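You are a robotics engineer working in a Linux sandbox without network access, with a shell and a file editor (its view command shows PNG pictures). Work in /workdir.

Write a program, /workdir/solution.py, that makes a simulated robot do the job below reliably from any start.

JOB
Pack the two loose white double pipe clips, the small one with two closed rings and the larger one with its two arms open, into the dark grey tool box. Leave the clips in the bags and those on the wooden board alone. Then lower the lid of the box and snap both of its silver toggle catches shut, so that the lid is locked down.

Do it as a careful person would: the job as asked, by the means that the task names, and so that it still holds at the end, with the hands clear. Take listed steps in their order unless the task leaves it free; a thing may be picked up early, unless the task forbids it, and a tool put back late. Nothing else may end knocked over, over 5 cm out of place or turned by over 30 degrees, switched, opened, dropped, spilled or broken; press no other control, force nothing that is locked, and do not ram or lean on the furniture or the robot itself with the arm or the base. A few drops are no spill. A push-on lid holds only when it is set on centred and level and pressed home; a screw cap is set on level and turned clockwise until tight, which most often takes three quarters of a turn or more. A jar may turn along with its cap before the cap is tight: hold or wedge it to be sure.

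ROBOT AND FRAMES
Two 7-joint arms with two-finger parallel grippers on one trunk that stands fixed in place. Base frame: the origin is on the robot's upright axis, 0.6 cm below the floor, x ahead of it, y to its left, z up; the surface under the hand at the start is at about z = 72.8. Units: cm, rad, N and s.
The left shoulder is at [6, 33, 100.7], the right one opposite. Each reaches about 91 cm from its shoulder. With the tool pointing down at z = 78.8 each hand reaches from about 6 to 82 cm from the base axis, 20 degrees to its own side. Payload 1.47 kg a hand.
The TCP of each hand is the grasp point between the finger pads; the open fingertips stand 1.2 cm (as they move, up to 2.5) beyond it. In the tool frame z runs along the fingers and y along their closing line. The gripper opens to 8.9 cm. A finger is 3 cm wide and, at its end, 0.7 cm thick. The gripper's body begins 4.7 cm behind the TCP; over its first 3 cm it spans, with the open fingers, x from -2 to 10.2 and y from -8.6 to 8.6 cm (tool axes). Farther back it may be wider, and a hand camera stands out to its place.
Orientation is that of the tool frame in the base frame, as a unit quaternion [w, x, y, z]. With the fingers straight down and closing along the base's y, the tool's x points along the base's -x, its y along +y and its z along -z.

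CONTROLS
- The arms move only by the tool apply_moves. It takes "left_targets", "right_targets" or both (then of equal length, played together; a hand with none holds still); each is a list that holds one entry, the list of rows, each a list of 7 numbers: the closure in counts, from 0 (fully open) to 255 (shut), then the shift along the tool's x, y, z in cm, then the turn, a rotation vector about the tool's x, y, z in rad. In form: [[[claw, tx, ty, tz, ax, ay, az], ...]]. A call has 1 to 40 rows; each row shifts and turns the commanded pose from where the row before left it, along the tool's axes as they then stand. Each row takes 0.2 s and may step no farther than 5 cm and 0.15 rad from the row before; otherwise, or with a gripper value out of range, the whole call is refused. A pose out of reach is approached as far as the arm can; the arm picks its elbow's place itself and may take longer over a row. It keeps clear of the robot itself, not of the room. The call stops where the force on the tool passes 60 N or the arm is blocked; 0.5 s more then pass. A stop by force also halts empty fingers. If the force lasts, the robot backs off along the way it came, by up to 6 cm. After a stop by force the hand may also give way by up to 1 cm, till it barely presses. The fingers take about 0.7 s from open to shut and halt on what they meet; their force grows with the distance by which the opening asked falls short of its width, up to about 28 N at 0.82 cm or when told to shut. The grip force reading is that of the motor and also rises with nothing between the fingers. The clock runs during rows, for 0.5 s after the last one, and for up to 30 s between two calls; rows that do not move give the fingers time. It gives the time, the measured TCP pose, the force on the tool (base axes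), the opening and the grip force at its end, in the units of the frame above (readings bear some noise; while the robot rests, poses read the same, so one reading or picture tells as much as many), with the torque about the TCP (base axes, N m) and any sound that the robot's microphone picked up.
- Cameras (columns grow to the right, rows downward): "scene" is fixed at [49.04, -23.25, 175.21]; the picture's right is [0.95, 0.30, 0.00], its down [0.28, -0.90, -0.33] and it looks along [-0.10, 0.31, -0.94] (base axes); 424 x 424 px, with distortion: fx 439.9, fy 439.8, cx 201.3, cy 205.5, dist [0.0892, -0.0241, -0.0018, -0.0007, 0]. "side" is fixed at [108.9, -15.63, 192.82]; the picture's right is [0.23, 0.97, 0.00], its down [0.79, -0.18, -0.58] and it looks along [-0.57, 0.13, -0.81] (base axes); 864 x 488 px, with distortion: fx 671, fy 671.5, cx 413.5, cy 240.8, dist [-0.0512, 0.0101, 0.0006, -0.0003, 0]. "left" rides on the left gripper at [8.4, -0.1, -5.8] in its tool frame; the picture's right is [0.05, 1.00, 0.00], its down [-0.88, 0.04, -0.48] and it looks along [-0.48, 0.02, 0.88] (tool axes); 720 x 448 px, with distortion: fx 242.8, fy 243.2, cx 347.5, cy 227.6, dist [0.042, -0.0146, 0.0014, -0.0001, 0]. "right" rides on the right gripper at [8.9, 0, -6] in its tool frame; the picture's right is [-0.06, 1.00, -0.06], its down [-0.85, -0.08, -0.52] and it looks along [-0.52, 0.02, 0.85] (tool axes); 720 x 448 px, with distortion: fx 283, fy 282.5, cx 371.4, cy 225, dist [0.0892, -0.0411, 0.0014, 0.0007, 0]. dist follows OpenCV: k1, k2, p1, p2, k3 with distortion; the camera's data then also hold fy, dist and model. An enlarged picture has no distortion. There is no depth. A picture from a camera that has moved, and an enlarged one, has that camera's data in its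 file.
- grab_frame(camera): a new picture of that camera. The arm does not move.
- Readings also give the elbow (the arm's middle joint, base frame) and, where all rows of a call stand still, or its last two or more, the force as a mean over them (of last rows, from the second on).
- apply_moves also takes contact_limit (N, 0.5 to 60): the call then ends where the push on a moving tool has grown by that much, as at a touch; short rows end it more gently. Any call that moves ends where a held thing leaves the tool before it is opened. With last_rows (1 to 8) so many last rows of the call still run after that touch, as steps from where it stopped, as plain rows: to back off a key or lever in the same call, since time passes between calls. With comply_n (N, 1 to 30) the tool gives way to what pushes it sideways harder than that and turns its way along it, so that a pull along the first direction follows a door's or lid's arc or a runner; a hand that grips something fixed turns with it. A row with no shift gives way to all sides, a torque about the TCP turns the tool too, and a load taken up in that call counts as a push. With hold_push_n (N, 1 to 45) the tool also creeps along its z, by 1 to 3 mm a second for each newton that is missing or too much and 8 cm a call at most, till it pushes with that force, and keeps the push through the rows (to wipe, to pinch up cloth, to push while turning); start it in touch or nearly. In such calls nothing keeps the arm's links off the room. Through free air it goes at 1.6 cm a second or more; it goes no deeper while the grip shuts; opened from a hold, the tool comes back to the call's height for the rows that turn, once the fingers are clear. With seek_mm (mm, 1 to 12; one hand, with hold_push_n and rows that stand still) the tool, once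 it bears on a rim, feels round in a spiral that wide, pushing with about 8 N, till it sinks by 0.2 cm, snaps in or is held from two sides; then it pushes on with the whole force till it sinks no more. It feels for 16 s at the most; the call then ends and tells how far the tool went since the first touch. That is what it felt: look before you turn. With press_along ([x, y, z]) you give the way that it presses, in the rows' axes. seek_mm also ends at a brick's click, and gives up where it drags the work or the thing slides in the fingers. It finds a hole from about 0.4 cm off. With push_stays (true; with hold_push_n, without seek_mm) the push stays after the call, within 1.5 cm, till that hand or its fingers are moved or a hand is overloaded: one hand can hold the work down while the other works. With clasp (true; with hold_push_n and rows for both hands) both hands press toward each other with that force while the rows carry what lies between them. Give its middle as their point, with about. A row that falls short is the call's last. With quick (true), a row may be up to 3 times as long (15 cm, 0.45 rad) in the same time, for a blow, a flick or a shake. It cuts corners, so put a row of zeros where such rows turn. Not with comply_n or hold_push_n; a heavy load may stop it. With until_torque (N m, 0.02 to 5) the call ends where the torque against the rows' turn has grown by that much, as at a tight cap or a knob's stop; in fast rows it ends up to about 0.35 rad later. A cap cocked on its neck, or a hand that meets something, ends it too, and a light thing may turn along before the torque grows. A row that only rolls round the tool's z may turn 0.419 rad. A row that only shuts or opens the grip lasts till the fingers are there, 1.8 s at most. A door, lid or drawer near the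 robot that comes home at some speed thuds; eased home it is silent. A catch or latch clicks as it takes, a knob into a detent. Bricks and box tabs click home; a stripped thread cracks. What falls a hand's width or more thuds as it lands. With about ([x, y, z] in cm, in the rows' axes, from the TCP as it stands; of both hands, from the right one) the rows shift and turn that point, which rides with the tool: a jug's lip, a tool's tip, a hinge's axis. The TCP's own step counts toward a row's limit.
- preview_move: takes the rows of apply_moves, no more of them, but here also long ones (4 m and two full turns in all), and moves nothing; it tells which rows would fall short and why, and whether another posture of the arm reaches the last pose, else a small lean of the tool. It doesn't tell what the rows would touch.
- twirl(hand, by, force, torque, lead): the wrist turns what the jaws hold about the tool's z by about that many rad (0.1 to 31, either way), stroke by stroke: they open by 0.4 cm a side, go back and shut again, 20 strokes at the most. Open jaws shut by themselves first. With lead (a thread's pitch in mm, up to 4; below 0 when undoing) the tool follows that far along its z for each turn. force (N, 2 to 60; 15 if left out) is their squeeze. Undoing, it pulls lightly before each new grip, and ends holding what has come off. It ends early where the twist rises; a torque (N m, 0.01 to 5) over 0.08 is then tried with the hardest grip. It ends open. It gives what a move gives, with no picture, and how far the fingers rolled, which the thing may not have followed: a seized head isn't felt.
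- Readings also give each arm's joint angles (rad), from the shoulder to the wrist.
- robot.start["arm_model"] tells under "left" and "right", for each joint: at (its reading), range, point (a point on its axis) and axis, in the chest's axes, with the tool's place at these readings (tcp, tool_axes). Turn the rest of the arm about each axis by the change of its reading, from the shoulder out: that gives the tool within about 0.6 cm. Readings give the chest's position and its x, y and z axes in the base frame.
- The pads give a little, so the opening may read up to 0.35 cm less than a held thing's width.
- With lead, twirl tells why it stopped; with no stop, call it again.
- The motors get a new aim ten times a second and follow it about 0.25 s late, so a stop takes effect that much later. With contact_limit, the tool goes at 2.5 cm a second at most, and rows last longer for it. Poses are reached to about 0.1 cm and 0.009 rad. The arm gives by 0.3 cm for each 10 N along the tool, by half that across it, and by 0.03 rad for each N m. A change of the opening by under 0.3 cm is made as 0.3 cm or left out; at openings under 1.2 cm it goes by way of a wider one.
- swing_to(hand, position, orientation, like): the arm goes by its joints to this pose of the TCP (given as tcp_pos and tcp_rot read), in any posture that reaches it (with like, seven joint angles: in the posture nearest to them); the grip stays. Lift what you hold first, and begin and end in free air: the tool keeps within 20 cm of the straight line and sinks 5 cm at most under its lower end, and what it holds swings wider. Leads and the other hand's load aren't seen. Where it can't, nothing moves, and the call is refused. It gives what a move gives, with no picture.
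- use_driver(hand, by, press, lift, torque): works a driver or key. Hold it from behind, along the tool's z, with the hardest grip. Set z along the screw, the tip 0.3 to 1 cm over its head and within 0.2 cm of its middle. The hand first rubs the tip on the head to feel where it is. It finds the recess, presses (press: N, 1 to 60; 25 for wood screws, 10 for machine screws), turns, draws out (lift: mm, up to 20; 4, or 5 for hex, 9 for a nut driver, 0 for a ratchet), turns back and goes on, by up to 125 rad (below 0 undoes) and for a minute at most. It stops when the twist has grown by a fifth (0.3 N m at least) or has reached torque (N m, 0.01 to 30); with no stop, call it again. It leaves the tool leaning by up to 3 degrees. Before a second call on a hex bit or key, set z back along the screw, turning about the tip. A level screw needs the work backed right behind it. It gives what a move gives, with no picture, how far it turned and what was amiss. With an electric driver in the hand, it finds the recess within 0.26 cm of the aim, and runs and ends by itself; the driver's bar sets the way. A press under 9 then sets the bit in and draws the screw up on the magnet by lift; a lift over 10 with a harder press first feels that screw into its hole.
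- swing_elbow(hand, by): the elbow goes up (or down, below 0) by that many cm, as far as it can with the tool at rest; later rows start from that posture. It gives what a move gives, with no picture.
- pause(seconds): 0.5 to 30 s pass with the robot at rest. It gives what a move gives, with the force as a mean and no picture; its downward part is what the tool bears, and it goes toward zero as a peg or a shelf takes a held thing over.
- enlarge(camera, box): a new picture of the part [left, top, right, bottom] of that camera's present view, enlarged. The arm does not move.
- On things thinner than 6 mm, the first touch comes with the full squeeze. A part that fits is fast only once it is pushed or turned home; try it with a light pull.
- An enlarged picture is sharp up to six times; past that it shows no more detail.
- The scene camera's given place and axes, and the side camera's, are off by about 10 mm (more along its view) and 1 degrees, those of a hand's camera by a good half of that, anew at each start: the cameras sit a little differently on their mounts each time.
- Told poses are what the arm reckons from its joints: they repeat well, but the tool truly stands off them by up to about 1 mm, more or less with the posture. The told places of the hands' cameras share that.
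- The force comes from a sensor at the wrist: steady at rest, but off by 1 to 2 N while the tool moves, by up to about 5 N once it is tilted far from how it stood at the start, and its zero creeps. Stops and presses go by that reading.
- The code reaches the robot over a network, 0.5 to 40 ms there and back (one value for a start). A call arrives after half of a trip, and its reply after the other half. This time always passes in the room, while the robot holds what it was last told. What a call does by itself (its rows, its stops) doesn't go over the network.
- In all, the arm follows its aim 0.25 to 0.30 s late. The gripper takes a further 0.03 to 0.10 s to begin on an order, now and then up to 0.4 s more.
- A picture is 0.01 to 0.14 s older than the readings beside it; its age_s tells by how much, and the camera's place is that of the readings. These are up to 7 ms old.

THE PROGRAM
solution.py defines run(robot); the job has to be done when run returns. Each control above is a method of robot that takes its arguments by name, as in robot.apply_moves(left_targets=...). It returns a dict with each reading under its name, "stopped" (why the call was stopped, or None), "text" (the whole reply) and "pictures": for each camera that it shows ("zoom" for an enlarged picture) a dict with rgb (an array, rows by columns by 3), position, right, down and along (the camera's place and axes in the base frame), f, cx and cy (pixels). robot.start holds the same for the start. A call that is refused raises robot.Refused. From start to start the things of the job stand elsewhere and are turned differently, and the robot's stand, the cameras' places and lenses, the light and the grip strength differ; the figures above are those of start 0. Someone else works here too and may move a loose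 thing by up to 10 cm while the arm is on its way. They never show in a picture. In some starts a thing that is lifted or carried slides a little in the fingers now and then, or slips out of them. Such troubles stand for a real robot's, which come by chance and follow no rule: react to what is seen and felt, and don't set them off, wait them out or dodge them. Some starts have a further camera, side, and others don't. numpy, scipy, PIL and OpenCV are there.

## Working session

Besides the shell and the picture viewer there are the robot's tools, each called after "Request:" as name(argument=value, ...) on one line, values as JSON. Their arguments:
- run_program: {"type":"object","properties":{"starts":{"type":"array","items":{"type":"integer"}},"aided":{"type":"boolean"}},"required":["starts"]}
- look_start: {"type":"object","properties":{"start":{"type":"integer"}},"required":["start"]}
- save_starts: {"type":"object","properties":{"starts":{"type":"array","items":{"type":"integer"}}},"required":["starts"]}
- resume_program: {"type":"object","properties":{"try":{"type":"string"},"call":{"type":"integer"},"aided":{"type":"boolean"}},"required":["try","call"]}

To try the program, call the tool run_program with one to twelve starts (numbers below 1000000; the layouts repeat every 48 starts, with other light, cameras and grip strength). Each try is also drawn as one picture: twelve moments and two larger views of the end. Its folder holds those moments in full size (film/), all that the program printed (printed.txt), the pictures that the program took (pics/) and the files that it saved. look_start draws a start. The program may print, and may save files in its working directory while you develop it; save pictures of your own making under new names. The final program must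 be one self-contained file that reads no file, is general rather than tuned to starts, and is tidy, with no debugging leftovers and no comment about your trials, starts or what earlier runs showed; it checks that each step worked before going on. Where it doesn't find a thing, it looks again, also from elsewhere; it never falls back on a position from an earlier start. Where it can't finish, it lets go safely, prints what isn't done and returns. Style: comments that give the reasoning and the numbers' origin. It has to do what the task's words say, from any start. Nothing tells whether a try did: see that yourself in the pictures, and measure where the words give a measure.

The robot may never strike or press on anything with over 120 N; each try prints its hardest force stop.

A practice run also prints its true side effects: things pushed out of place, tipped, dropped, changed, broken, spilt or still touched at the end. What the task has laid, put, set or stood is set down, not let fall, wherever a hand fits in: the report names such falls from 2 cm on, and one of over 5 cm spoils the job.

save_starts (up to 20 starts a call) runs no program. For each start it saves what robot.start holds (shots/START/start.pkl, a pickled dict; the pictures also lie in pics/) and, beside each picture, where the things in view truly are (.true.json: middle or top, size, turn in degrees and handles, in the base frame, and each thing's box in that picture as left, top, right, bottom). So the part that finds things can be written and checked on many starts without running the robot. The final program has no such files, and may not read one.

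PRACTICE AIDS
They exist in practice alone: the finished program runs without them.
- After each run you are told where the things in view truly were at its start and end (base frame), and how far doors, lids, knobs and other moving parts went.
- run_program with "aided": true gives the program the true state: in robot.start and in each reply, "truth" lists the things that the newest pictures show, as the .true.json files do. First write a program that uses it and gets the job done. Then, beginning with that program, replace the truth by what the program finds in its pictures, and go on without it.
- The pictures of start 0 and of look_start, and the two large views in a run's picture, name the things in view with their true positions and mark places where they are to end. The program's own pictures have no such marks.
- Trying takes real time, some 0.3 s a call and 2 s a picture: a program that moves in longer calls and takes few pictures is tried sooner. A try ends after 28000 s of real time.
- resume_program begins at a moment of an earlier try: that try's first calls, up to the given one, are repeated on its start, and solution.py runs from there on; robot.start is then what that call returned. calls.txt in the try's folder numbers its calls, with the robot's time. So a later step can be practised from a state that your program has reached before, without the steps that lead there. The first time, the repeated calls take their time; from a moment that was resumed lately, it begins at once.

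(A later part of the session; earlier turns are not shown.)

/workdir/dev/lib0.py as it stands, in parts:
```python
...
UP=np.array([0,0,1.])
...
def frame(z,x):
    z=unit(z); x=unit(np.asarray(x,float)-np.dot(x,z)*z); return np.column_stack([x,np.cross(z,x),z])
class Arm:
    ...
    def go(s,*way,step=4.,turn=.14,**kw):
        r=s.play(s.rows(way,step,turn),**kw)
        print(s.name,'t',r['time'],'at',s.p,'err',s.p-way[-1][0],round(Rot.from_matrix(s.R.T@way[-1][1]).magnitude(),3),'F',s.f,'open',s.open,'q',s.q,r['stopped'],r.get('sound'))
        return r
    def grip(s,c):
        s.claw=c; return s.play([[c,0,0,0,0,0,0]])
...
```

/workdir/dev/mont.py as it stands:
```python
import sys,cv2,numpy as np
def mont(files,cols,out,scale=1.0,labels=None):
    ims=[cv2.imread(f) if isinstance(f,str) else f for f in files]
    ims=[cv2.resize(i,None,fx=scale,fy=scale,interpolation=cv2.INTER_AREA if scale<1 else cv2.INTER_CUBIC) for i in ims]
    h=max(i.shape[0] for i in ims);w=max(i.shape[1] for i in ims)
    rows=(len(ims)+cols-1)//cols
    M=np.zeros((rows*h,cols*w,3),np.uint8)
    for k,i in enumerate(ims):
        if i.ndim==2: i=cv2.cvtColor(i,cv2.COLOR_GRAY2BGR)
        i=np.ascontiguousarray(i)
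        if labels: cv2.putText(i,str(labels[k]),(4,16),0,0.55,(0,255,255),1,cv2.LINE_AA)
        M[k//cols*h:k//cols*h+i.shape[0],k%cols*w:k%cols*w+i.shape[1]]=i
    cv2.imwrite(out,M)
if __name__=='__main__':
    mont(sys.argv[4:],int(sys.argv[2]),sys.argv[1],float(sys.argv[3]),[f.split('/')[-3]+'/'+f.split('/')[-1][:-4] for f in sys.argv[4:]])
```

Request:
run_program(starts=[0], aided=true)

```text
start 0: the program ran to its end; ended at 9 s after 14 calls; force stops 0; side effects: none; picture: runs/003_start0/film.png
truly, at the start (base frame, cm): small double pipe clip middle [56.5, -10.6, 73.5], turned -84.0 degrees; tool box top [52.2, 15.1, 73.2], turned -83.0 degrees; large double pipe clip middle [42.8, -20.5, 73.5], turned 75.0 degrees; tool box lid middle [69.7, 17.3, 95.1], turned to 105.0 degrees (shut 0.0, open 105.0); left tool box catch middle [37.2, 24.6, 82.6], turned to 80.0 degrees (shut 0.0, open 80.0); right tool box catch middle [40.1, 2.1, 82.6], turned to 80.0 degrees (shut 0.0, open 80.0)
truly, at the end (base frame, cm): small double pipe clip middle [56.5, -10.6, 73.5], turned -84.0 degrees; tool box top [52.2, 15.1, 73.2], turned -83.0 degrees; large double pipe clip middle [42.8, -20.5, 73.5], turned 75.0 degrees; tool box lid middle [69.7, 17.3, 95.1], turned to 105.0 degrees (shut 0.0, open 105.0); left tool box catch middle [37.2, 24.6, 82.6], turned to 80.0 degrees (shut 0.0, open 80.0); right tool box catch middle [40.1, 2.1, 82.6], turned to 80.0 degrees (shut 0.0, open 80.0); large loose clip right lid middle [41.2, -17.2, 73.5], turned to 70.0 degrees (shut 0.0, open 150.0); large loose clip left lid middle [39.8, -23.2, 73.5], turned to 97.0 degrees (shut 0.0, open 150.0); small clip jaw middle [57.1, -7.9,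 73.5], turned to -5.0 degrees (shut -5.0, open 20.0); small loose clip left lid middle [57.7, -8.7, 73.5], turned to -0.0 degrees (shut 0.0, open 150.0); small clip jaw middle [57.6, -13.1, 73.5], turned to -5.0 degrees (shut -5.0, open 20.0); small loose clip right lid middle [58.1, -12.2, 73.5], turned to -0.0 degrees (shut 0.0, open 150.0); waste pipe adaptor middle [56.3, -26.8, 75.0], turned -50.0 degrees; tool box middle [52.2, 15.1, 79.0], turned -83.0 degrees; valve cap middle [61.0, -33.5, 76.5], turned -92.0 degrees; air admittance valve middle [61.0, -33.5, 74.5], turned -92.0 degrees
truly, parts that move: tool box lid turns from 0 (shut) to 105 (open) degrees: 105 at the start, 105 to 105 on the way, 105 at the end; left tool box catch turns from 0 (shut) to 80 (open) degrees: 80 at the start, 80 to 80 on the way, 80 at the end; right tool box catch turns from 0 (shut) to 80 (open) degrees: 80 at the start, 80 to 80 on the way, 80 at the end; large clip jaw turns from -5 (shut) to 20 (open) degrees: -5 at the start, -5 to -5 on the way, -5 at the end; large clip jaw turns from -5 (shut) to 20 (open) degrees: -5 at the start, -5 to -5 on the way, -5 at the end; large loose clip right lid turns from 0 (shut) to 150 (open) degrees: 70 at the start, 70 to 70 on the way, 70 at the end; large loose clip left lid turns from 0 (shut) to 150 (open) degrees: 97 at the start, 97 to 97 on the way, 97 at the end; small loose clip right lid turns from 0 (shut) to 150 (open) degrees: -0 at the start, -0 to -0 on the way, -0 at the end
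tool box catch', 'centre': [37.2, 24.6, 82.6], 'handles': [[34.8, 24.3, 82.3]], 'moves': 'turns', 'axis': [0.13, -0.99, 0.0], 'pivot': [40.0, 25.0, 82.7], 'now': 80.0, 'shut_open': [0.0, 80.0]}, {'name': 'right tool box catch', 'centre': [40.1, 2.1, 82.6], 'handles': [[37.7, 1.7, 82.3]], 'moves': 'turns', 'axis': [0.13, -0.99, 0.0], 'pivot': [42.9, 2.4, 82.7], 'now': 80.0, 'shut_open': [0.0, 80.0]}]
right t 2.4 at [ 48.06 -19.99  92.08] err [0.06 0.01 0.08] 0.002 F [ 0.1 -0.3  0. ] open 8.89 q [ 0.49 -0.04 -0.19  2.23 -0.01  0.96 -2.83] None None
time: 2.4
left_tcp_pos: [38.33, 25.94, 119.93]
left_tcp_rot: [0.0, 0.0, 1.0, 0.0]
left_force: [0.1, -0.2, 0.0]
left_moment: [0.03, 0.01, 0.0]
left_opening: 8.89
left_finger_force: 0.0
left_joint angles: [1.429, -0.635, -0.698, 1.723, -0.415, 1.906, -2.45]
left_elbow: [7.31, 47.51, 126.71]
right_tcp_pos: [48.06, -19.99, 92.08]
right_tcp_rot: [-0.001, 0.0, 1.0, 0.0]
right_force: [0.1, -0.3, 0.0]
right_moment: [0.04, 0.01, 0.0]
right_opening: 8.89
right_finger_force: 0.1
right_joint angles: [0.49, -0.044, -0.188, 2.227, -0.009, 0.956, -2.834]
right_elbow: [9.9, -32.0, 130.2]
right joints allow a turn about the tool's z of: [5.76, -0.175]
chest position: [0.02, -0.01, 100.72]
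chest axes: [[1.0, 0.0, -0.0001], [0.0, 1.0, 0.0], [0.0001, 0.0, 1.0]] ['stopped', 'text', 'time', 'left_tcp_pos', 'left_tcp_rot', 'left_force', 'left_moment', 'left_opening', 'left_finger_force', 'left_joint angles', 'left_elbow', 'right_tcp_pos', 'right_tcp_rot', 'right_force', 'right_moment', 'right_opening', 'right_finger_force', 'right_joint angles', 'right_elbow', "right joints allow a turn about the tool's z of", 'chest position', 'chest axes', 'truth', 'pictures'] []
taken ['stopped', 'text', 'taken', 'truth', 'pictures']
1.90 times; it has an f, cx and cy of its own {'position': array([ 39.05, -20.05,  98.09]), 'right': array([0.06, 1.  , 0.06]), 'down': array([ 0.85, -0.08,  0.52]), 'along': array([ 0.52,  0.02, -0.85]), 'f': 539.0, 'cx': 344.3, 'cy': 307.8, 'age_s': 0.048, 'rgb': (450, 720, 3)}
right t 4.5 at [36.   -6.58 96.64] err [-0.01 -0.01 -0.06] 0.009 F [ 0.  -0.1  0.1] open 8.89 q [ 1.71 -0.38 -0.89  2.27 -0.33  1.14 -3.06] None None
right t 6.9 at [39.22 -8.61 90.74] err [-2.27  1.28  4.04] 0.401 F [ 0.1 -0.1 -0.1] open 8.89 q [ 2.18 -1.82 -1.18  2.43 -1.41  1.64 -3.06] None None
left t 8.8 at [ 55.14  15.44 114.17] err [0.02 0.06 0.07] 0.005 F [ 0.4 -0.1 -0.4] open 8.89 q [ 1.63 -0.1  -1.16  1.66 -0.27  1.29 -2.5 ] None None
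```

```bash
cd /workdir; ls runs/003_start0 runs/003_start0/*/; cat runs/003_start0/calls.txt; python3 dev/mont.py /tmp/a.png 2 1 $(ls runs/003_start0/pics/*.png | grep -v 000_ | head -6);  python3 dev/mont.py /tmp/b.png 2 1 $(ls runs/003_start0/pics/*.png | grep -v 000_ | tail -4)
```

```text
runs/003_start0:
calls.txt
film
film.png
pics
printed.txt
solution.py

runs/003_start0/film/:
00_0s.png
01_0s.png
02_0s.png
03_7s.png
04_7s.png
05_7s.png
06_7s.png
07_7s.png
08_7s.png
09_9s.png
10_9s.png
11_9s.png

runs/003_start0/pics/:
000_left.json
000_left.png
000_right.json
000_right.png
000_scene.json
000_scene.png
000_side.json
000_side.png
002_right.json
002_right.png
003_zoom.json
003_zoom.png
005_right.json
005_right.png
006_zoom.json
006_zoom.png
009_right.json
009_right.png
010_zoom.json
010_zoom.png
012_left.json
012_left.png
013_zoom.json
013_zoom.png
014_zoom.json
014_zoom.png
015_zoom.json
015_zoom.png
1 2.4 s apply_moves
2 2.4 s grab_frame
3 2.5 s enlarge
4 4.5 s apply_moves
5 4.5 s grab_frame
6 4.5 s enlarge
7 6.9 s apply_moves
8 7.0 s grab_frame
9 7.0 s enlarge
10 8.8 s apply_moves
11 8.8 s grab_frame
12 8.8 s enlarge
13 8.9 s enlarge
14 8.9 s enlarge
```

View /tmp/a.png

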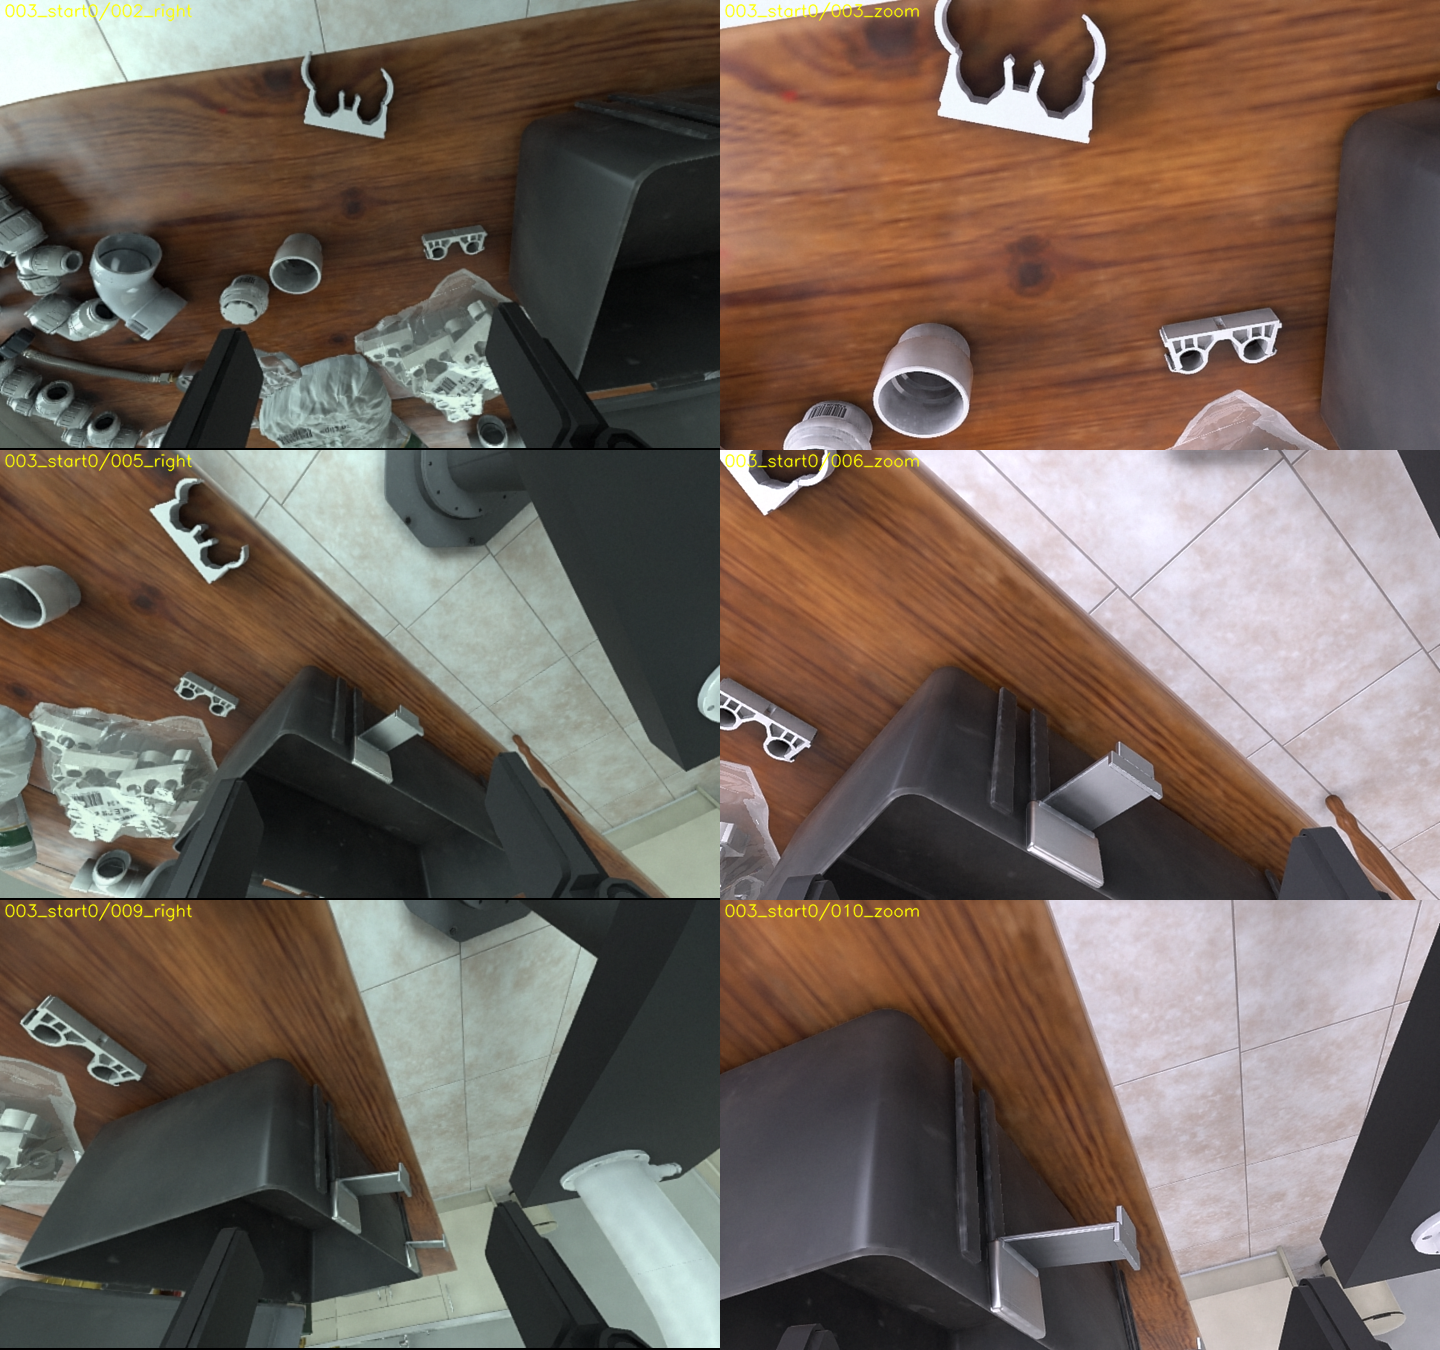

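View /tmp/b.png

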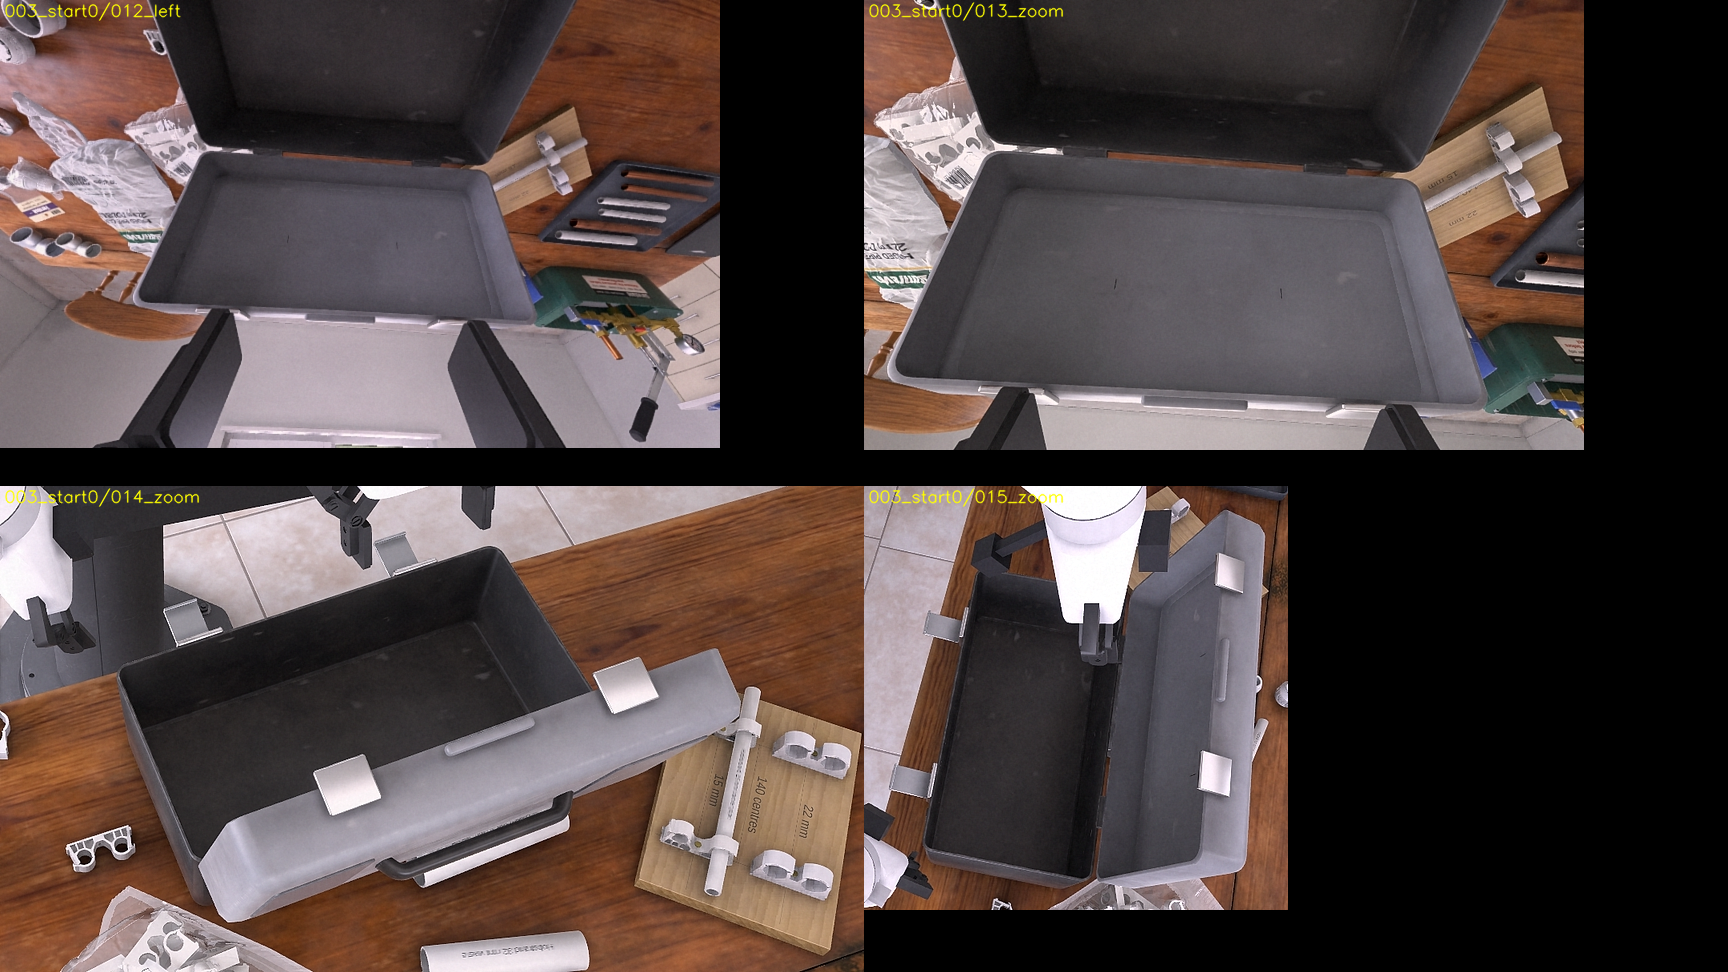

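View /workdir/runs/003_start0/film.png

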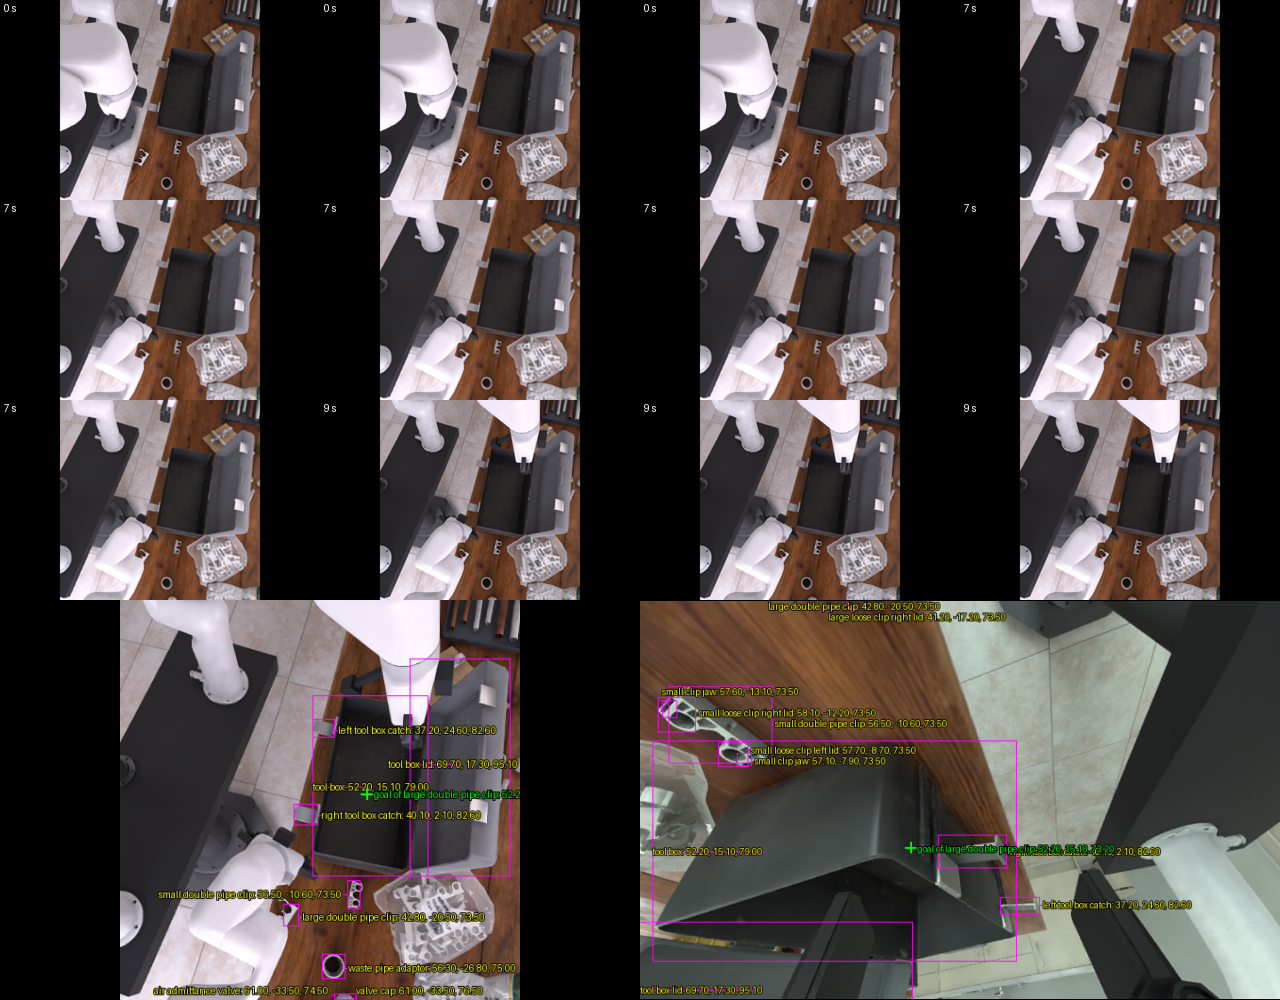

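```bash
cd /workdir; cat dev/lib0.py > solution.py; cat >> solution.py <<'E'
def proj(c,p):
    d=np.asarray(p)-c['position']; return np.array([c['cx']+c['f']*d@c['right']/(d@c['along']),c['cy']+c['f']*d@c['down']/(d@c['along'])])
def run(robot):
    L=Arm(robot,'left');R=Arm(robot,'right')
    r=robot.enlarge(camera='right',box=[0,0,720,448]); print(r['text'],r['pictures']['zoom']['f'])
    r=robot.enlarge(camera='scene',box=[0,0,424,424]); print(r['text'],r['pictures']['zoom']['f'])
    try:
        r=robot.enlarge(camera='right',box=[-100,-100,300,150]); print(r['text'],{k:v for k,v in r['pictures']['zoom'].items() if k!='rgb'})
    except robot.Refused as e: print('ref',e)
    R.go(([45,-15,112],frame([0,0,-1],[-1,0,0])))
    L.go(([45,30,130],frame([0,-1,0.3],[0,0,1])))
    print(robot.preview_move(left_targets=[[[0,0,0,80,0,0,0]]]))
    print(robot.preview_move(left_targets=[[[0,0,0,1,0,0,0]]]))
    c=robot.grab_frame(camera='left')['pictures']['left']
    u,v=proj(c,R.p+UP*10)
    def shot(): robot.enlarge(camera='left',box=[int(u-100),int(v-90),int(u+100),int(v+90)])
    shot()
    R.go(([45,-15,112],frame([0,0,-1],[0,1,0])))
    shot()
    for k in (64,128,192,255):
        r=R.grip(k); print(k,r['right_opening'],r['right_finger_force'],r['time'])
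        shot()
E
```

```text
(no output)
```

Request:
run_program(starts=[0], aided=true)

```text
start 0: the program ran to its end; ended at 13 s after 19 calls; force stops 0; side effects: none; picture: runs/004_start0/film.png
truly, at the start (base frame, cm): small double pipe clip middle [56.5, -10.6, 73.5], turned -84.0 degrees; tool box top [52.2, 15.1, 73.2], turned -83.0 degrees; large double pipe clip middle [42.8, -20.5, 73.5], turned 75.0 degrees; tool box lid middle [69.7, 17.3, 95.1], turned to 105.0 degrees (shut 0.0, open 105.0); left tool box catch middle [37.2, 24.6, 82.6], turned to 80.0 degrees (shut 0.0, open 80.0); right tool box catch middle [40.1, 2.1, 82.6], turned to 80.0 degrees (shut 0.0, open 80.0)
truly, at the end (base frame, cm): small double pipe clip middle [56.5, -10.6, 73.5], turned -84.0 degrees; tool box top [52.2, 15.1, 73.2], turned -83.0 degrees; large double pipe clip middle [42.8, -20.5, 73.5], turned 75.0 degrees; tool box lid middle [69.7, 17.3, 95.1], turned to 105.0 degrees (shut 0.0, open 105.0); left tool box catch middle [37.2, 24.6, 82.6], turned to 80.0 degrees (shut 0.0, open 80.0); right tool box catch middle [40.1, 2.1, 82.6], turned to 80.0 degrees (shut 0.0, open 80.0); large loose clip right lid middle [41.2, -17.2, 73.5], turned to 70.0 degrees (shut 0.0, open 150.0); large clip jaw middle [42.0, -19.7, 73.5], turned to -5.0 degrees (shut -5.0, open 20.0); large clip jaw middle [41.7, -20.8, 73.5], turned to -5.0 degrees (shut -5.0, open 20.0); large loose clip left lid middle [39.8, -23.2, 73.5], turned to 97.0 degrees (shut 0.0, open 150.0); waste pipe adaptor middle [56.3, -26.8, 75.0], turned -50.0 degrees; small loose clip right lid middle [58.1, -12.2, 73.5], turned to -0.0 degrees (shut 0.0, open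 150.0); small loose clip left lid middle [57.7, -8.7, 73.5], turned to -0.0 degrees (shut 0.0, open 150.0); valve cap middle [61.0, -33.5, 76.5], turned -92.0 degrees; air admittance valve middle [61.0, -33.5, 74.5], turned -92.0 degrees
truly, parts that move: tool box lid turns from 0 (shut) to 105 (open) degrees: 105 at the start, 105 to 105 on the way, 105 at the end; left tool box catch turns from 0 (shut) to 80 (open) degrees: 80 at the start, 80 to 80 on the way, 80 at the end; right tool box catch turns from 0 (shut) to 80 (open) degrees: 80 at the start, 80 to 80 on the way, 80 at the end; large loose clip right lid turns from 0 (shut) to 150 (open) degrees: 70 at the start, 70 to 70 on the way, 70 at the end; large clip jaw turns from -5 (shut) to 20 (open) degrees: -5 at the start, -5 to -5 on the way, -5 at the end; large clip jaw turns from -5 (shut) to 20 (open) degrees: -5 at the start, -5 to -5 on the way, -5 at the end; large loose clip left lid turns from 0 (shut) to 150 (open) degrees: 97 at the start, 97 to 97 on the way, 97 at the end; small loose clip right lid turns from 0 (shut) to 150 (open) degrees: -0 at the start, -0 to -0 on the way, -0 at the end
.2]}, {'name': 'tool box lid', 'centre': [69.7, 17.3, 95.1], 'handles': [[69.0, 17.2, 106.1]], 'moves': 'turns', 'axis': [-0.13, 0.99, 0.0], 'pivot': [62.9, 16.4, 85.3], 'now': 105.0, 'shut_open': [0.0, 105.0]}, {'name': 'left tool box catch', 'centre': [37.2, 24.6, 82.6], 'handles': [[34.8, 24.3, 82.3]], 'moves': 'turns', 'axis': [0.13, -0.99, 0.0], 'pivot': [40.0, 25.0, 82.7], 'now': 80.0, 'shut_open': [0.0, 80.0]}, {'name': 'right tool box catch', 'centre': [40.1, 2.1, 82.6], 'handles': [[37.7, 1.7, 82.3]], 'moves': 'turns', 'axis': [0.13, -0.99, 0.0], 'pivot': [42.9, 2.4, 82.7], 'now': 80.0, 'shut_open':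 [0.0, 80.0]}, {'name': 'large loose clip right lid', 'centre': [41.2, -17.2, 73.5], 'handles': [[41.1, -16.9, 73.5]], 'moves': 'turns', 'axis': [0.0, 0.0, -1.0], 'pivot': [42.2, -17.6, 73.5], 'now': 70.0, 'shut_open': [0.0, 150.0]}, {'name': 'large clip jaw', 'centre': [42.0, -19.7, 73.5], 'moves': 'turns', 'axis': [0.0, 0.0, 1.0], 'pivot': [42.6, -20.0, 73.5], 'now': -5.0, 'shut_open': [-5.0, 20.0]}, {'name': 'large clip jaw', 'centre': [41.7, -20.8, 73.5], 'moves': 'turns', 'axis': [0.0, 0.0, -1.0], 'pivot': [42.4, -20.9, 73.5], 'now': -5.0, 'shut_open': [-5.0, 20.0]}, {'name': 'large loose clip left lid', 'centre': [39.8, -23.2, 73.5], 'handles': [[39.7, -23.4, 73.5]], 'moves': 'turns', 'axis': [0.0, 0.0, 1.0], 'pivot': [40.9, -22.8, 73.5], 'now': 97.0, 'shut_open': [0.0, 150.0]}, {'name': 'waste pipe adaptor', 'centre': [56.3, -26.8, 75.0], 'size': [4.6, 4.6, 4.4], 'yaw': -50.0, 'tilt': 0, 'foot_top_z': [72.8, 77.2]}, {'name': 'small loose clip right lid', 'centre': [58.1, -12.2, 73.5], 'handles': [[58.4, -12.3, 73.5]], 'moves': 'turns', 'axis': [0.0, 0.0, 1.0], 'pivot': [57.6, -11.5, 73.5], 'now': -0.0, 'shut_open': [0.0, 150.0]}, {'name': 'small loose clip left lid', 'centre': [57.7, -8.7, 73.5], 'handles': [[58.0, -8.6, 73.5]], 'moves': 'turns', 'axis': [0.0, 0.0, -1.0], 'pivot': [57.4, -9.5, 73.5], 'now': -0.0, 'shut_open': [0.0, 150.0]}, {'name': 'valve cap', 'centre': [61.0, -33.5, 76.5], 'size': [3.2, 3.2, 0.3], 'yaw': -92.0, 'tilt': 0, 'foot_top_z': [76.3, 76.7]}, {'name': 'air admittance valve', 'centre': [61.0, -33.5, 74.5], 'size': [4.7, 4.7, 3.5], 'yaw': -92.0, 'tilt': 0, 'foot_top_z': [72.8, 76.3]}], 'pictures': {}}
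right t 8.6 at [ 44.98 -14.97 112.  ] err [-0.02  0.03  0.  ] 0.003 F [ 0.  -0.1  0. ] open 8.89 q [ 0.44 -0.15 -0.    1.76 -0.    1.53 -1.14] None None
64 6.67 0.1 9.6
128 4.41 0.0 10.6
192 2.18 0.1 11.6
255 0.0 22.3 12.7
```

```bash
cd /workdir; cut -c1-700 runs/004_start0/printed.txt; ls runs/004_start0/pics; python3 dev/mont.py /tmp/a.png 2 1 $(ls runs/004_start0/pics/*zoom.png | tail -6); python3 dev/mont.py /tmp/b.png 2 1 $(ls runs/004_start0/pics/*zoom.png | head -3)
```

```text
0.95 times; it has an f, cx and cy of its own 269.8
1.02 times; it has an f, cx and cy of its own 448.1
ref -100 is not a number from 0 to 720
right t 1.5 at [ 44.97 -15.01 112.05] err [-0.03 -0.01  0.05] 0.002 F [-0.1 -0.1  0. ] open 8.89 q [ 0.55 -0.15 -0.1   1.76 -0.02  1.53 -2.69] None None
left t 5.5 at [ 44.97  29.97 130.04] err [-0.03 -0.03  0.04] 0.005 F [ 0.3  0.4 -0.5] open 8.89 q [ 1.13 -0.75 -1.26  2.03  1.15  1.52 -1.73] None None
{'stopped': None, 'text': 'left hand would fall short: row 1 (row 1: the arm would meet the other arm; short by 30.9 cm and 0.0 rad; no clear posture reaches the last pose from here)', 'left hand would fall short': 'row 1 (row 1: the arm would meet the other arm; short by 30.9 cm and 0.0 rad; no clear posture reaches the last pose from here)', 'truth': [{'name': 'small double pipe clip', 'centre': [56.5, -10.6, 73.5], 'size': [6.1, 2.0, 1.4], 'yaw': -84.0, 'tilt': 0, 'foot_top_z': [72.8, 74.2]}, {'name': 'tool box', 'top': [52.2, 15.1, 73.2], 'size': [38.0, 18.5], 'yaw': -83.0}, {'name': 'large double pipe clip', 'centre': [42.8, -20.5, 73.5], 'size': [6.5, 2.6, 1.5], 'yaw': 75.0, 'tilt': 0,
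{'stopped': None, 'text': 'every row is in reach', 'every row is in reach': '', 'truth': [{'name': 'small double pipe clip', 'centre': [56.5, -10.6, 73.5], 'size': [6.1, 2.0, 1.4], 'yaw': -84.0, 'tilt': 0, 'foot_top_z': [72.8, 74.2]}, {'name': 'tool box', 'top': [52.2, 15.1, 73.2], 'size': [38.0, 18.5], 'yaw': -83.0}, {'name': 'large double pipe clip', 'centre': [42.8, -20.5, 73.5], 'size': [6.5, 2.6, 1.5], 'yaw': 75.0, 'tilt': 0, 'foot_top_z': [72.8, 74.2]}, {'name': 'tool box lid', 'centre': [69.7, 17.3, 95.1], 'handles': [[69.0, 17.2, 106.1]], 'moves': 'turns', 'axis': [-0.13, 0.99, 0.0], 'pivot': [62.9, 16.4, 85.3], 'now': 105.0, 'shut_open': [0.0, 105.0]}, {'name': 'left tool box catch'
right t 8.6 at [ 44.98 -14.97 112.  ] err [-0.02  0.03  0.  ] 0.003 F [ 0.  -0.1  0. ] open 8.89 q [ 0.44 -0.15 -0.    1.76 -0.    1.53 -1.14] None None
64 6.67 0.1 9.6
128 4.41 0.0 10.6
192 2.18 0.1 11.6
255 0.0 22.3 12.7
000_left.json
000_left.png
000_right.json
000_right.png
000_scene.json
000_scene.png
000_side.json
000_side.png
001_zoom.json
001_zoom.png
002_zoom.json
002_zoom.png
008_left.json
008_left.png
009_zoom.json
009_zoom.png
011_zoom.json
011_zoom.png
013_zoom.json
013_zoom.png
016_zoom.json
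016_zoom.png
018_zoom.json
018_zoom.png
020_zoom.json
020_zoom.png
```

View /tmp/a.png

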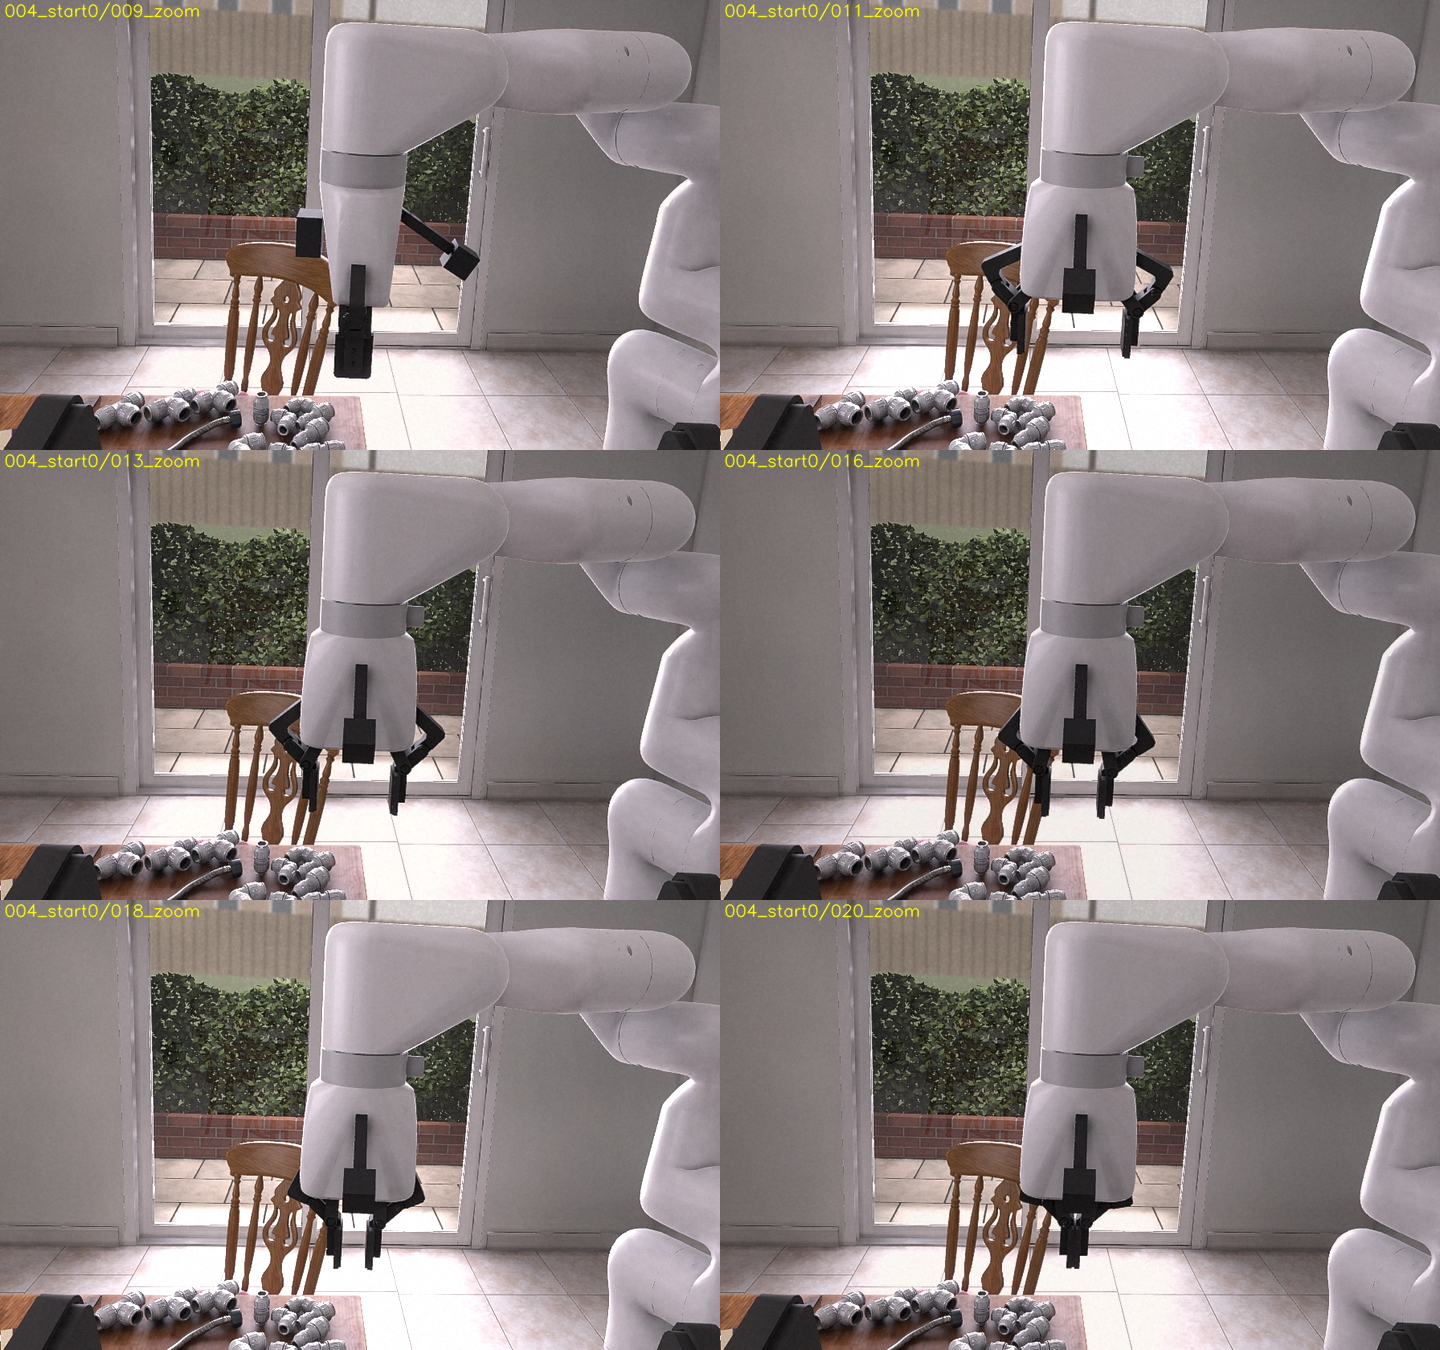

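View /tmp/b.png

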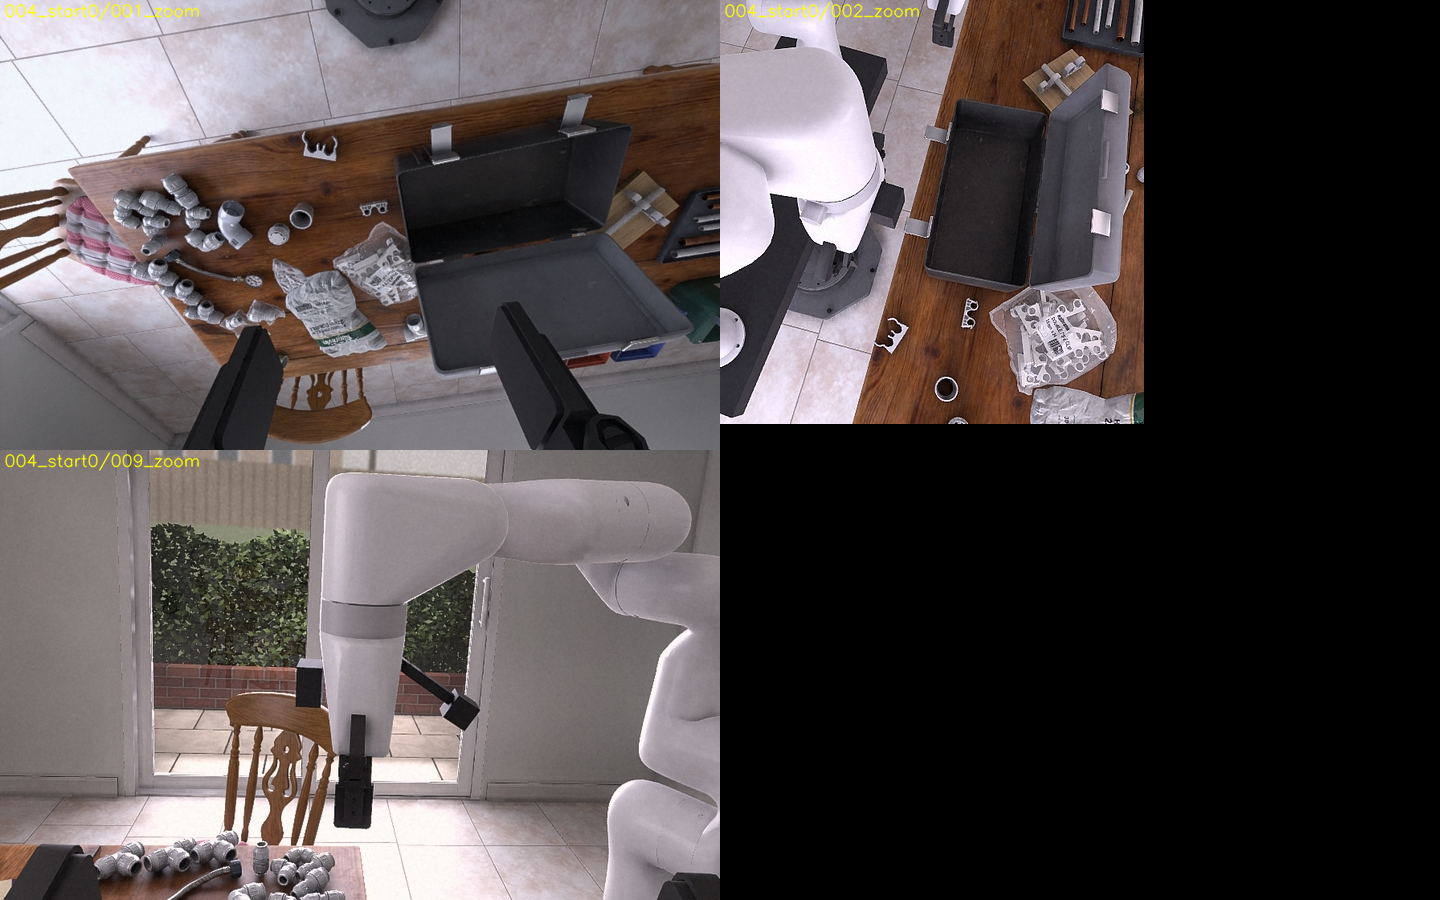

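```bash
cd /workdir; cat > /tmp/r.py <<'E'
import json,cv2,numpy as np,sys
sys.path.insert(0,'dev')
from mont import mont
ims=[]
for n in ['009','011','013','016','018','020']:
    c=json.load(open(f'runs/004_start0/pics/{n}_zoom.json')); im=cv2.imread(f'runs/004_start0/pics/{n}_zoom.png')
    S=22
    xs=np.arange(-12,12,1/S); zs=np.arange(22,-4,-1/S)
    X,Z=np.meshgrid(xs,zs); P=np.stack([45-X,0*X-15,112+Z],-1)-c['position']
    u=c['cx']+c['f']*(P@c['right'])/(P@c['along']); v=c['cy']+c['f']*(P@c['down'])/(P@c['along'])
    o=cv2.remap(im,u.astype('f4'),v.astype('f4'),cv2.INTER_CUBIC)
    o=(255*(o/255)**.6).astype('u1')
    for x in range(-12,12,2):
        cv2.line(o,((x+12)*S,0),((x+12)*S,999),(0,255,255) if x==0 else (255,128,0),1); cv2.putText(o,str(x),((x+12)*S,560),0,.4,(0,0,255),1)
    for z in range(-4,22,2):
        cv2.line(o,(0,(22-z)*S),(999,(22-z)*S),(0,255,255) if z==0 else (255,128,0),1); cv2.putText(o,str(z),(0,(22-z)*S),0,.4,(0,0,255),1)
    ims.append(o)
mont(ims,3,'/tmp/a.png')
E
python3 /tmp/r.py
```

```text
(no output)
```

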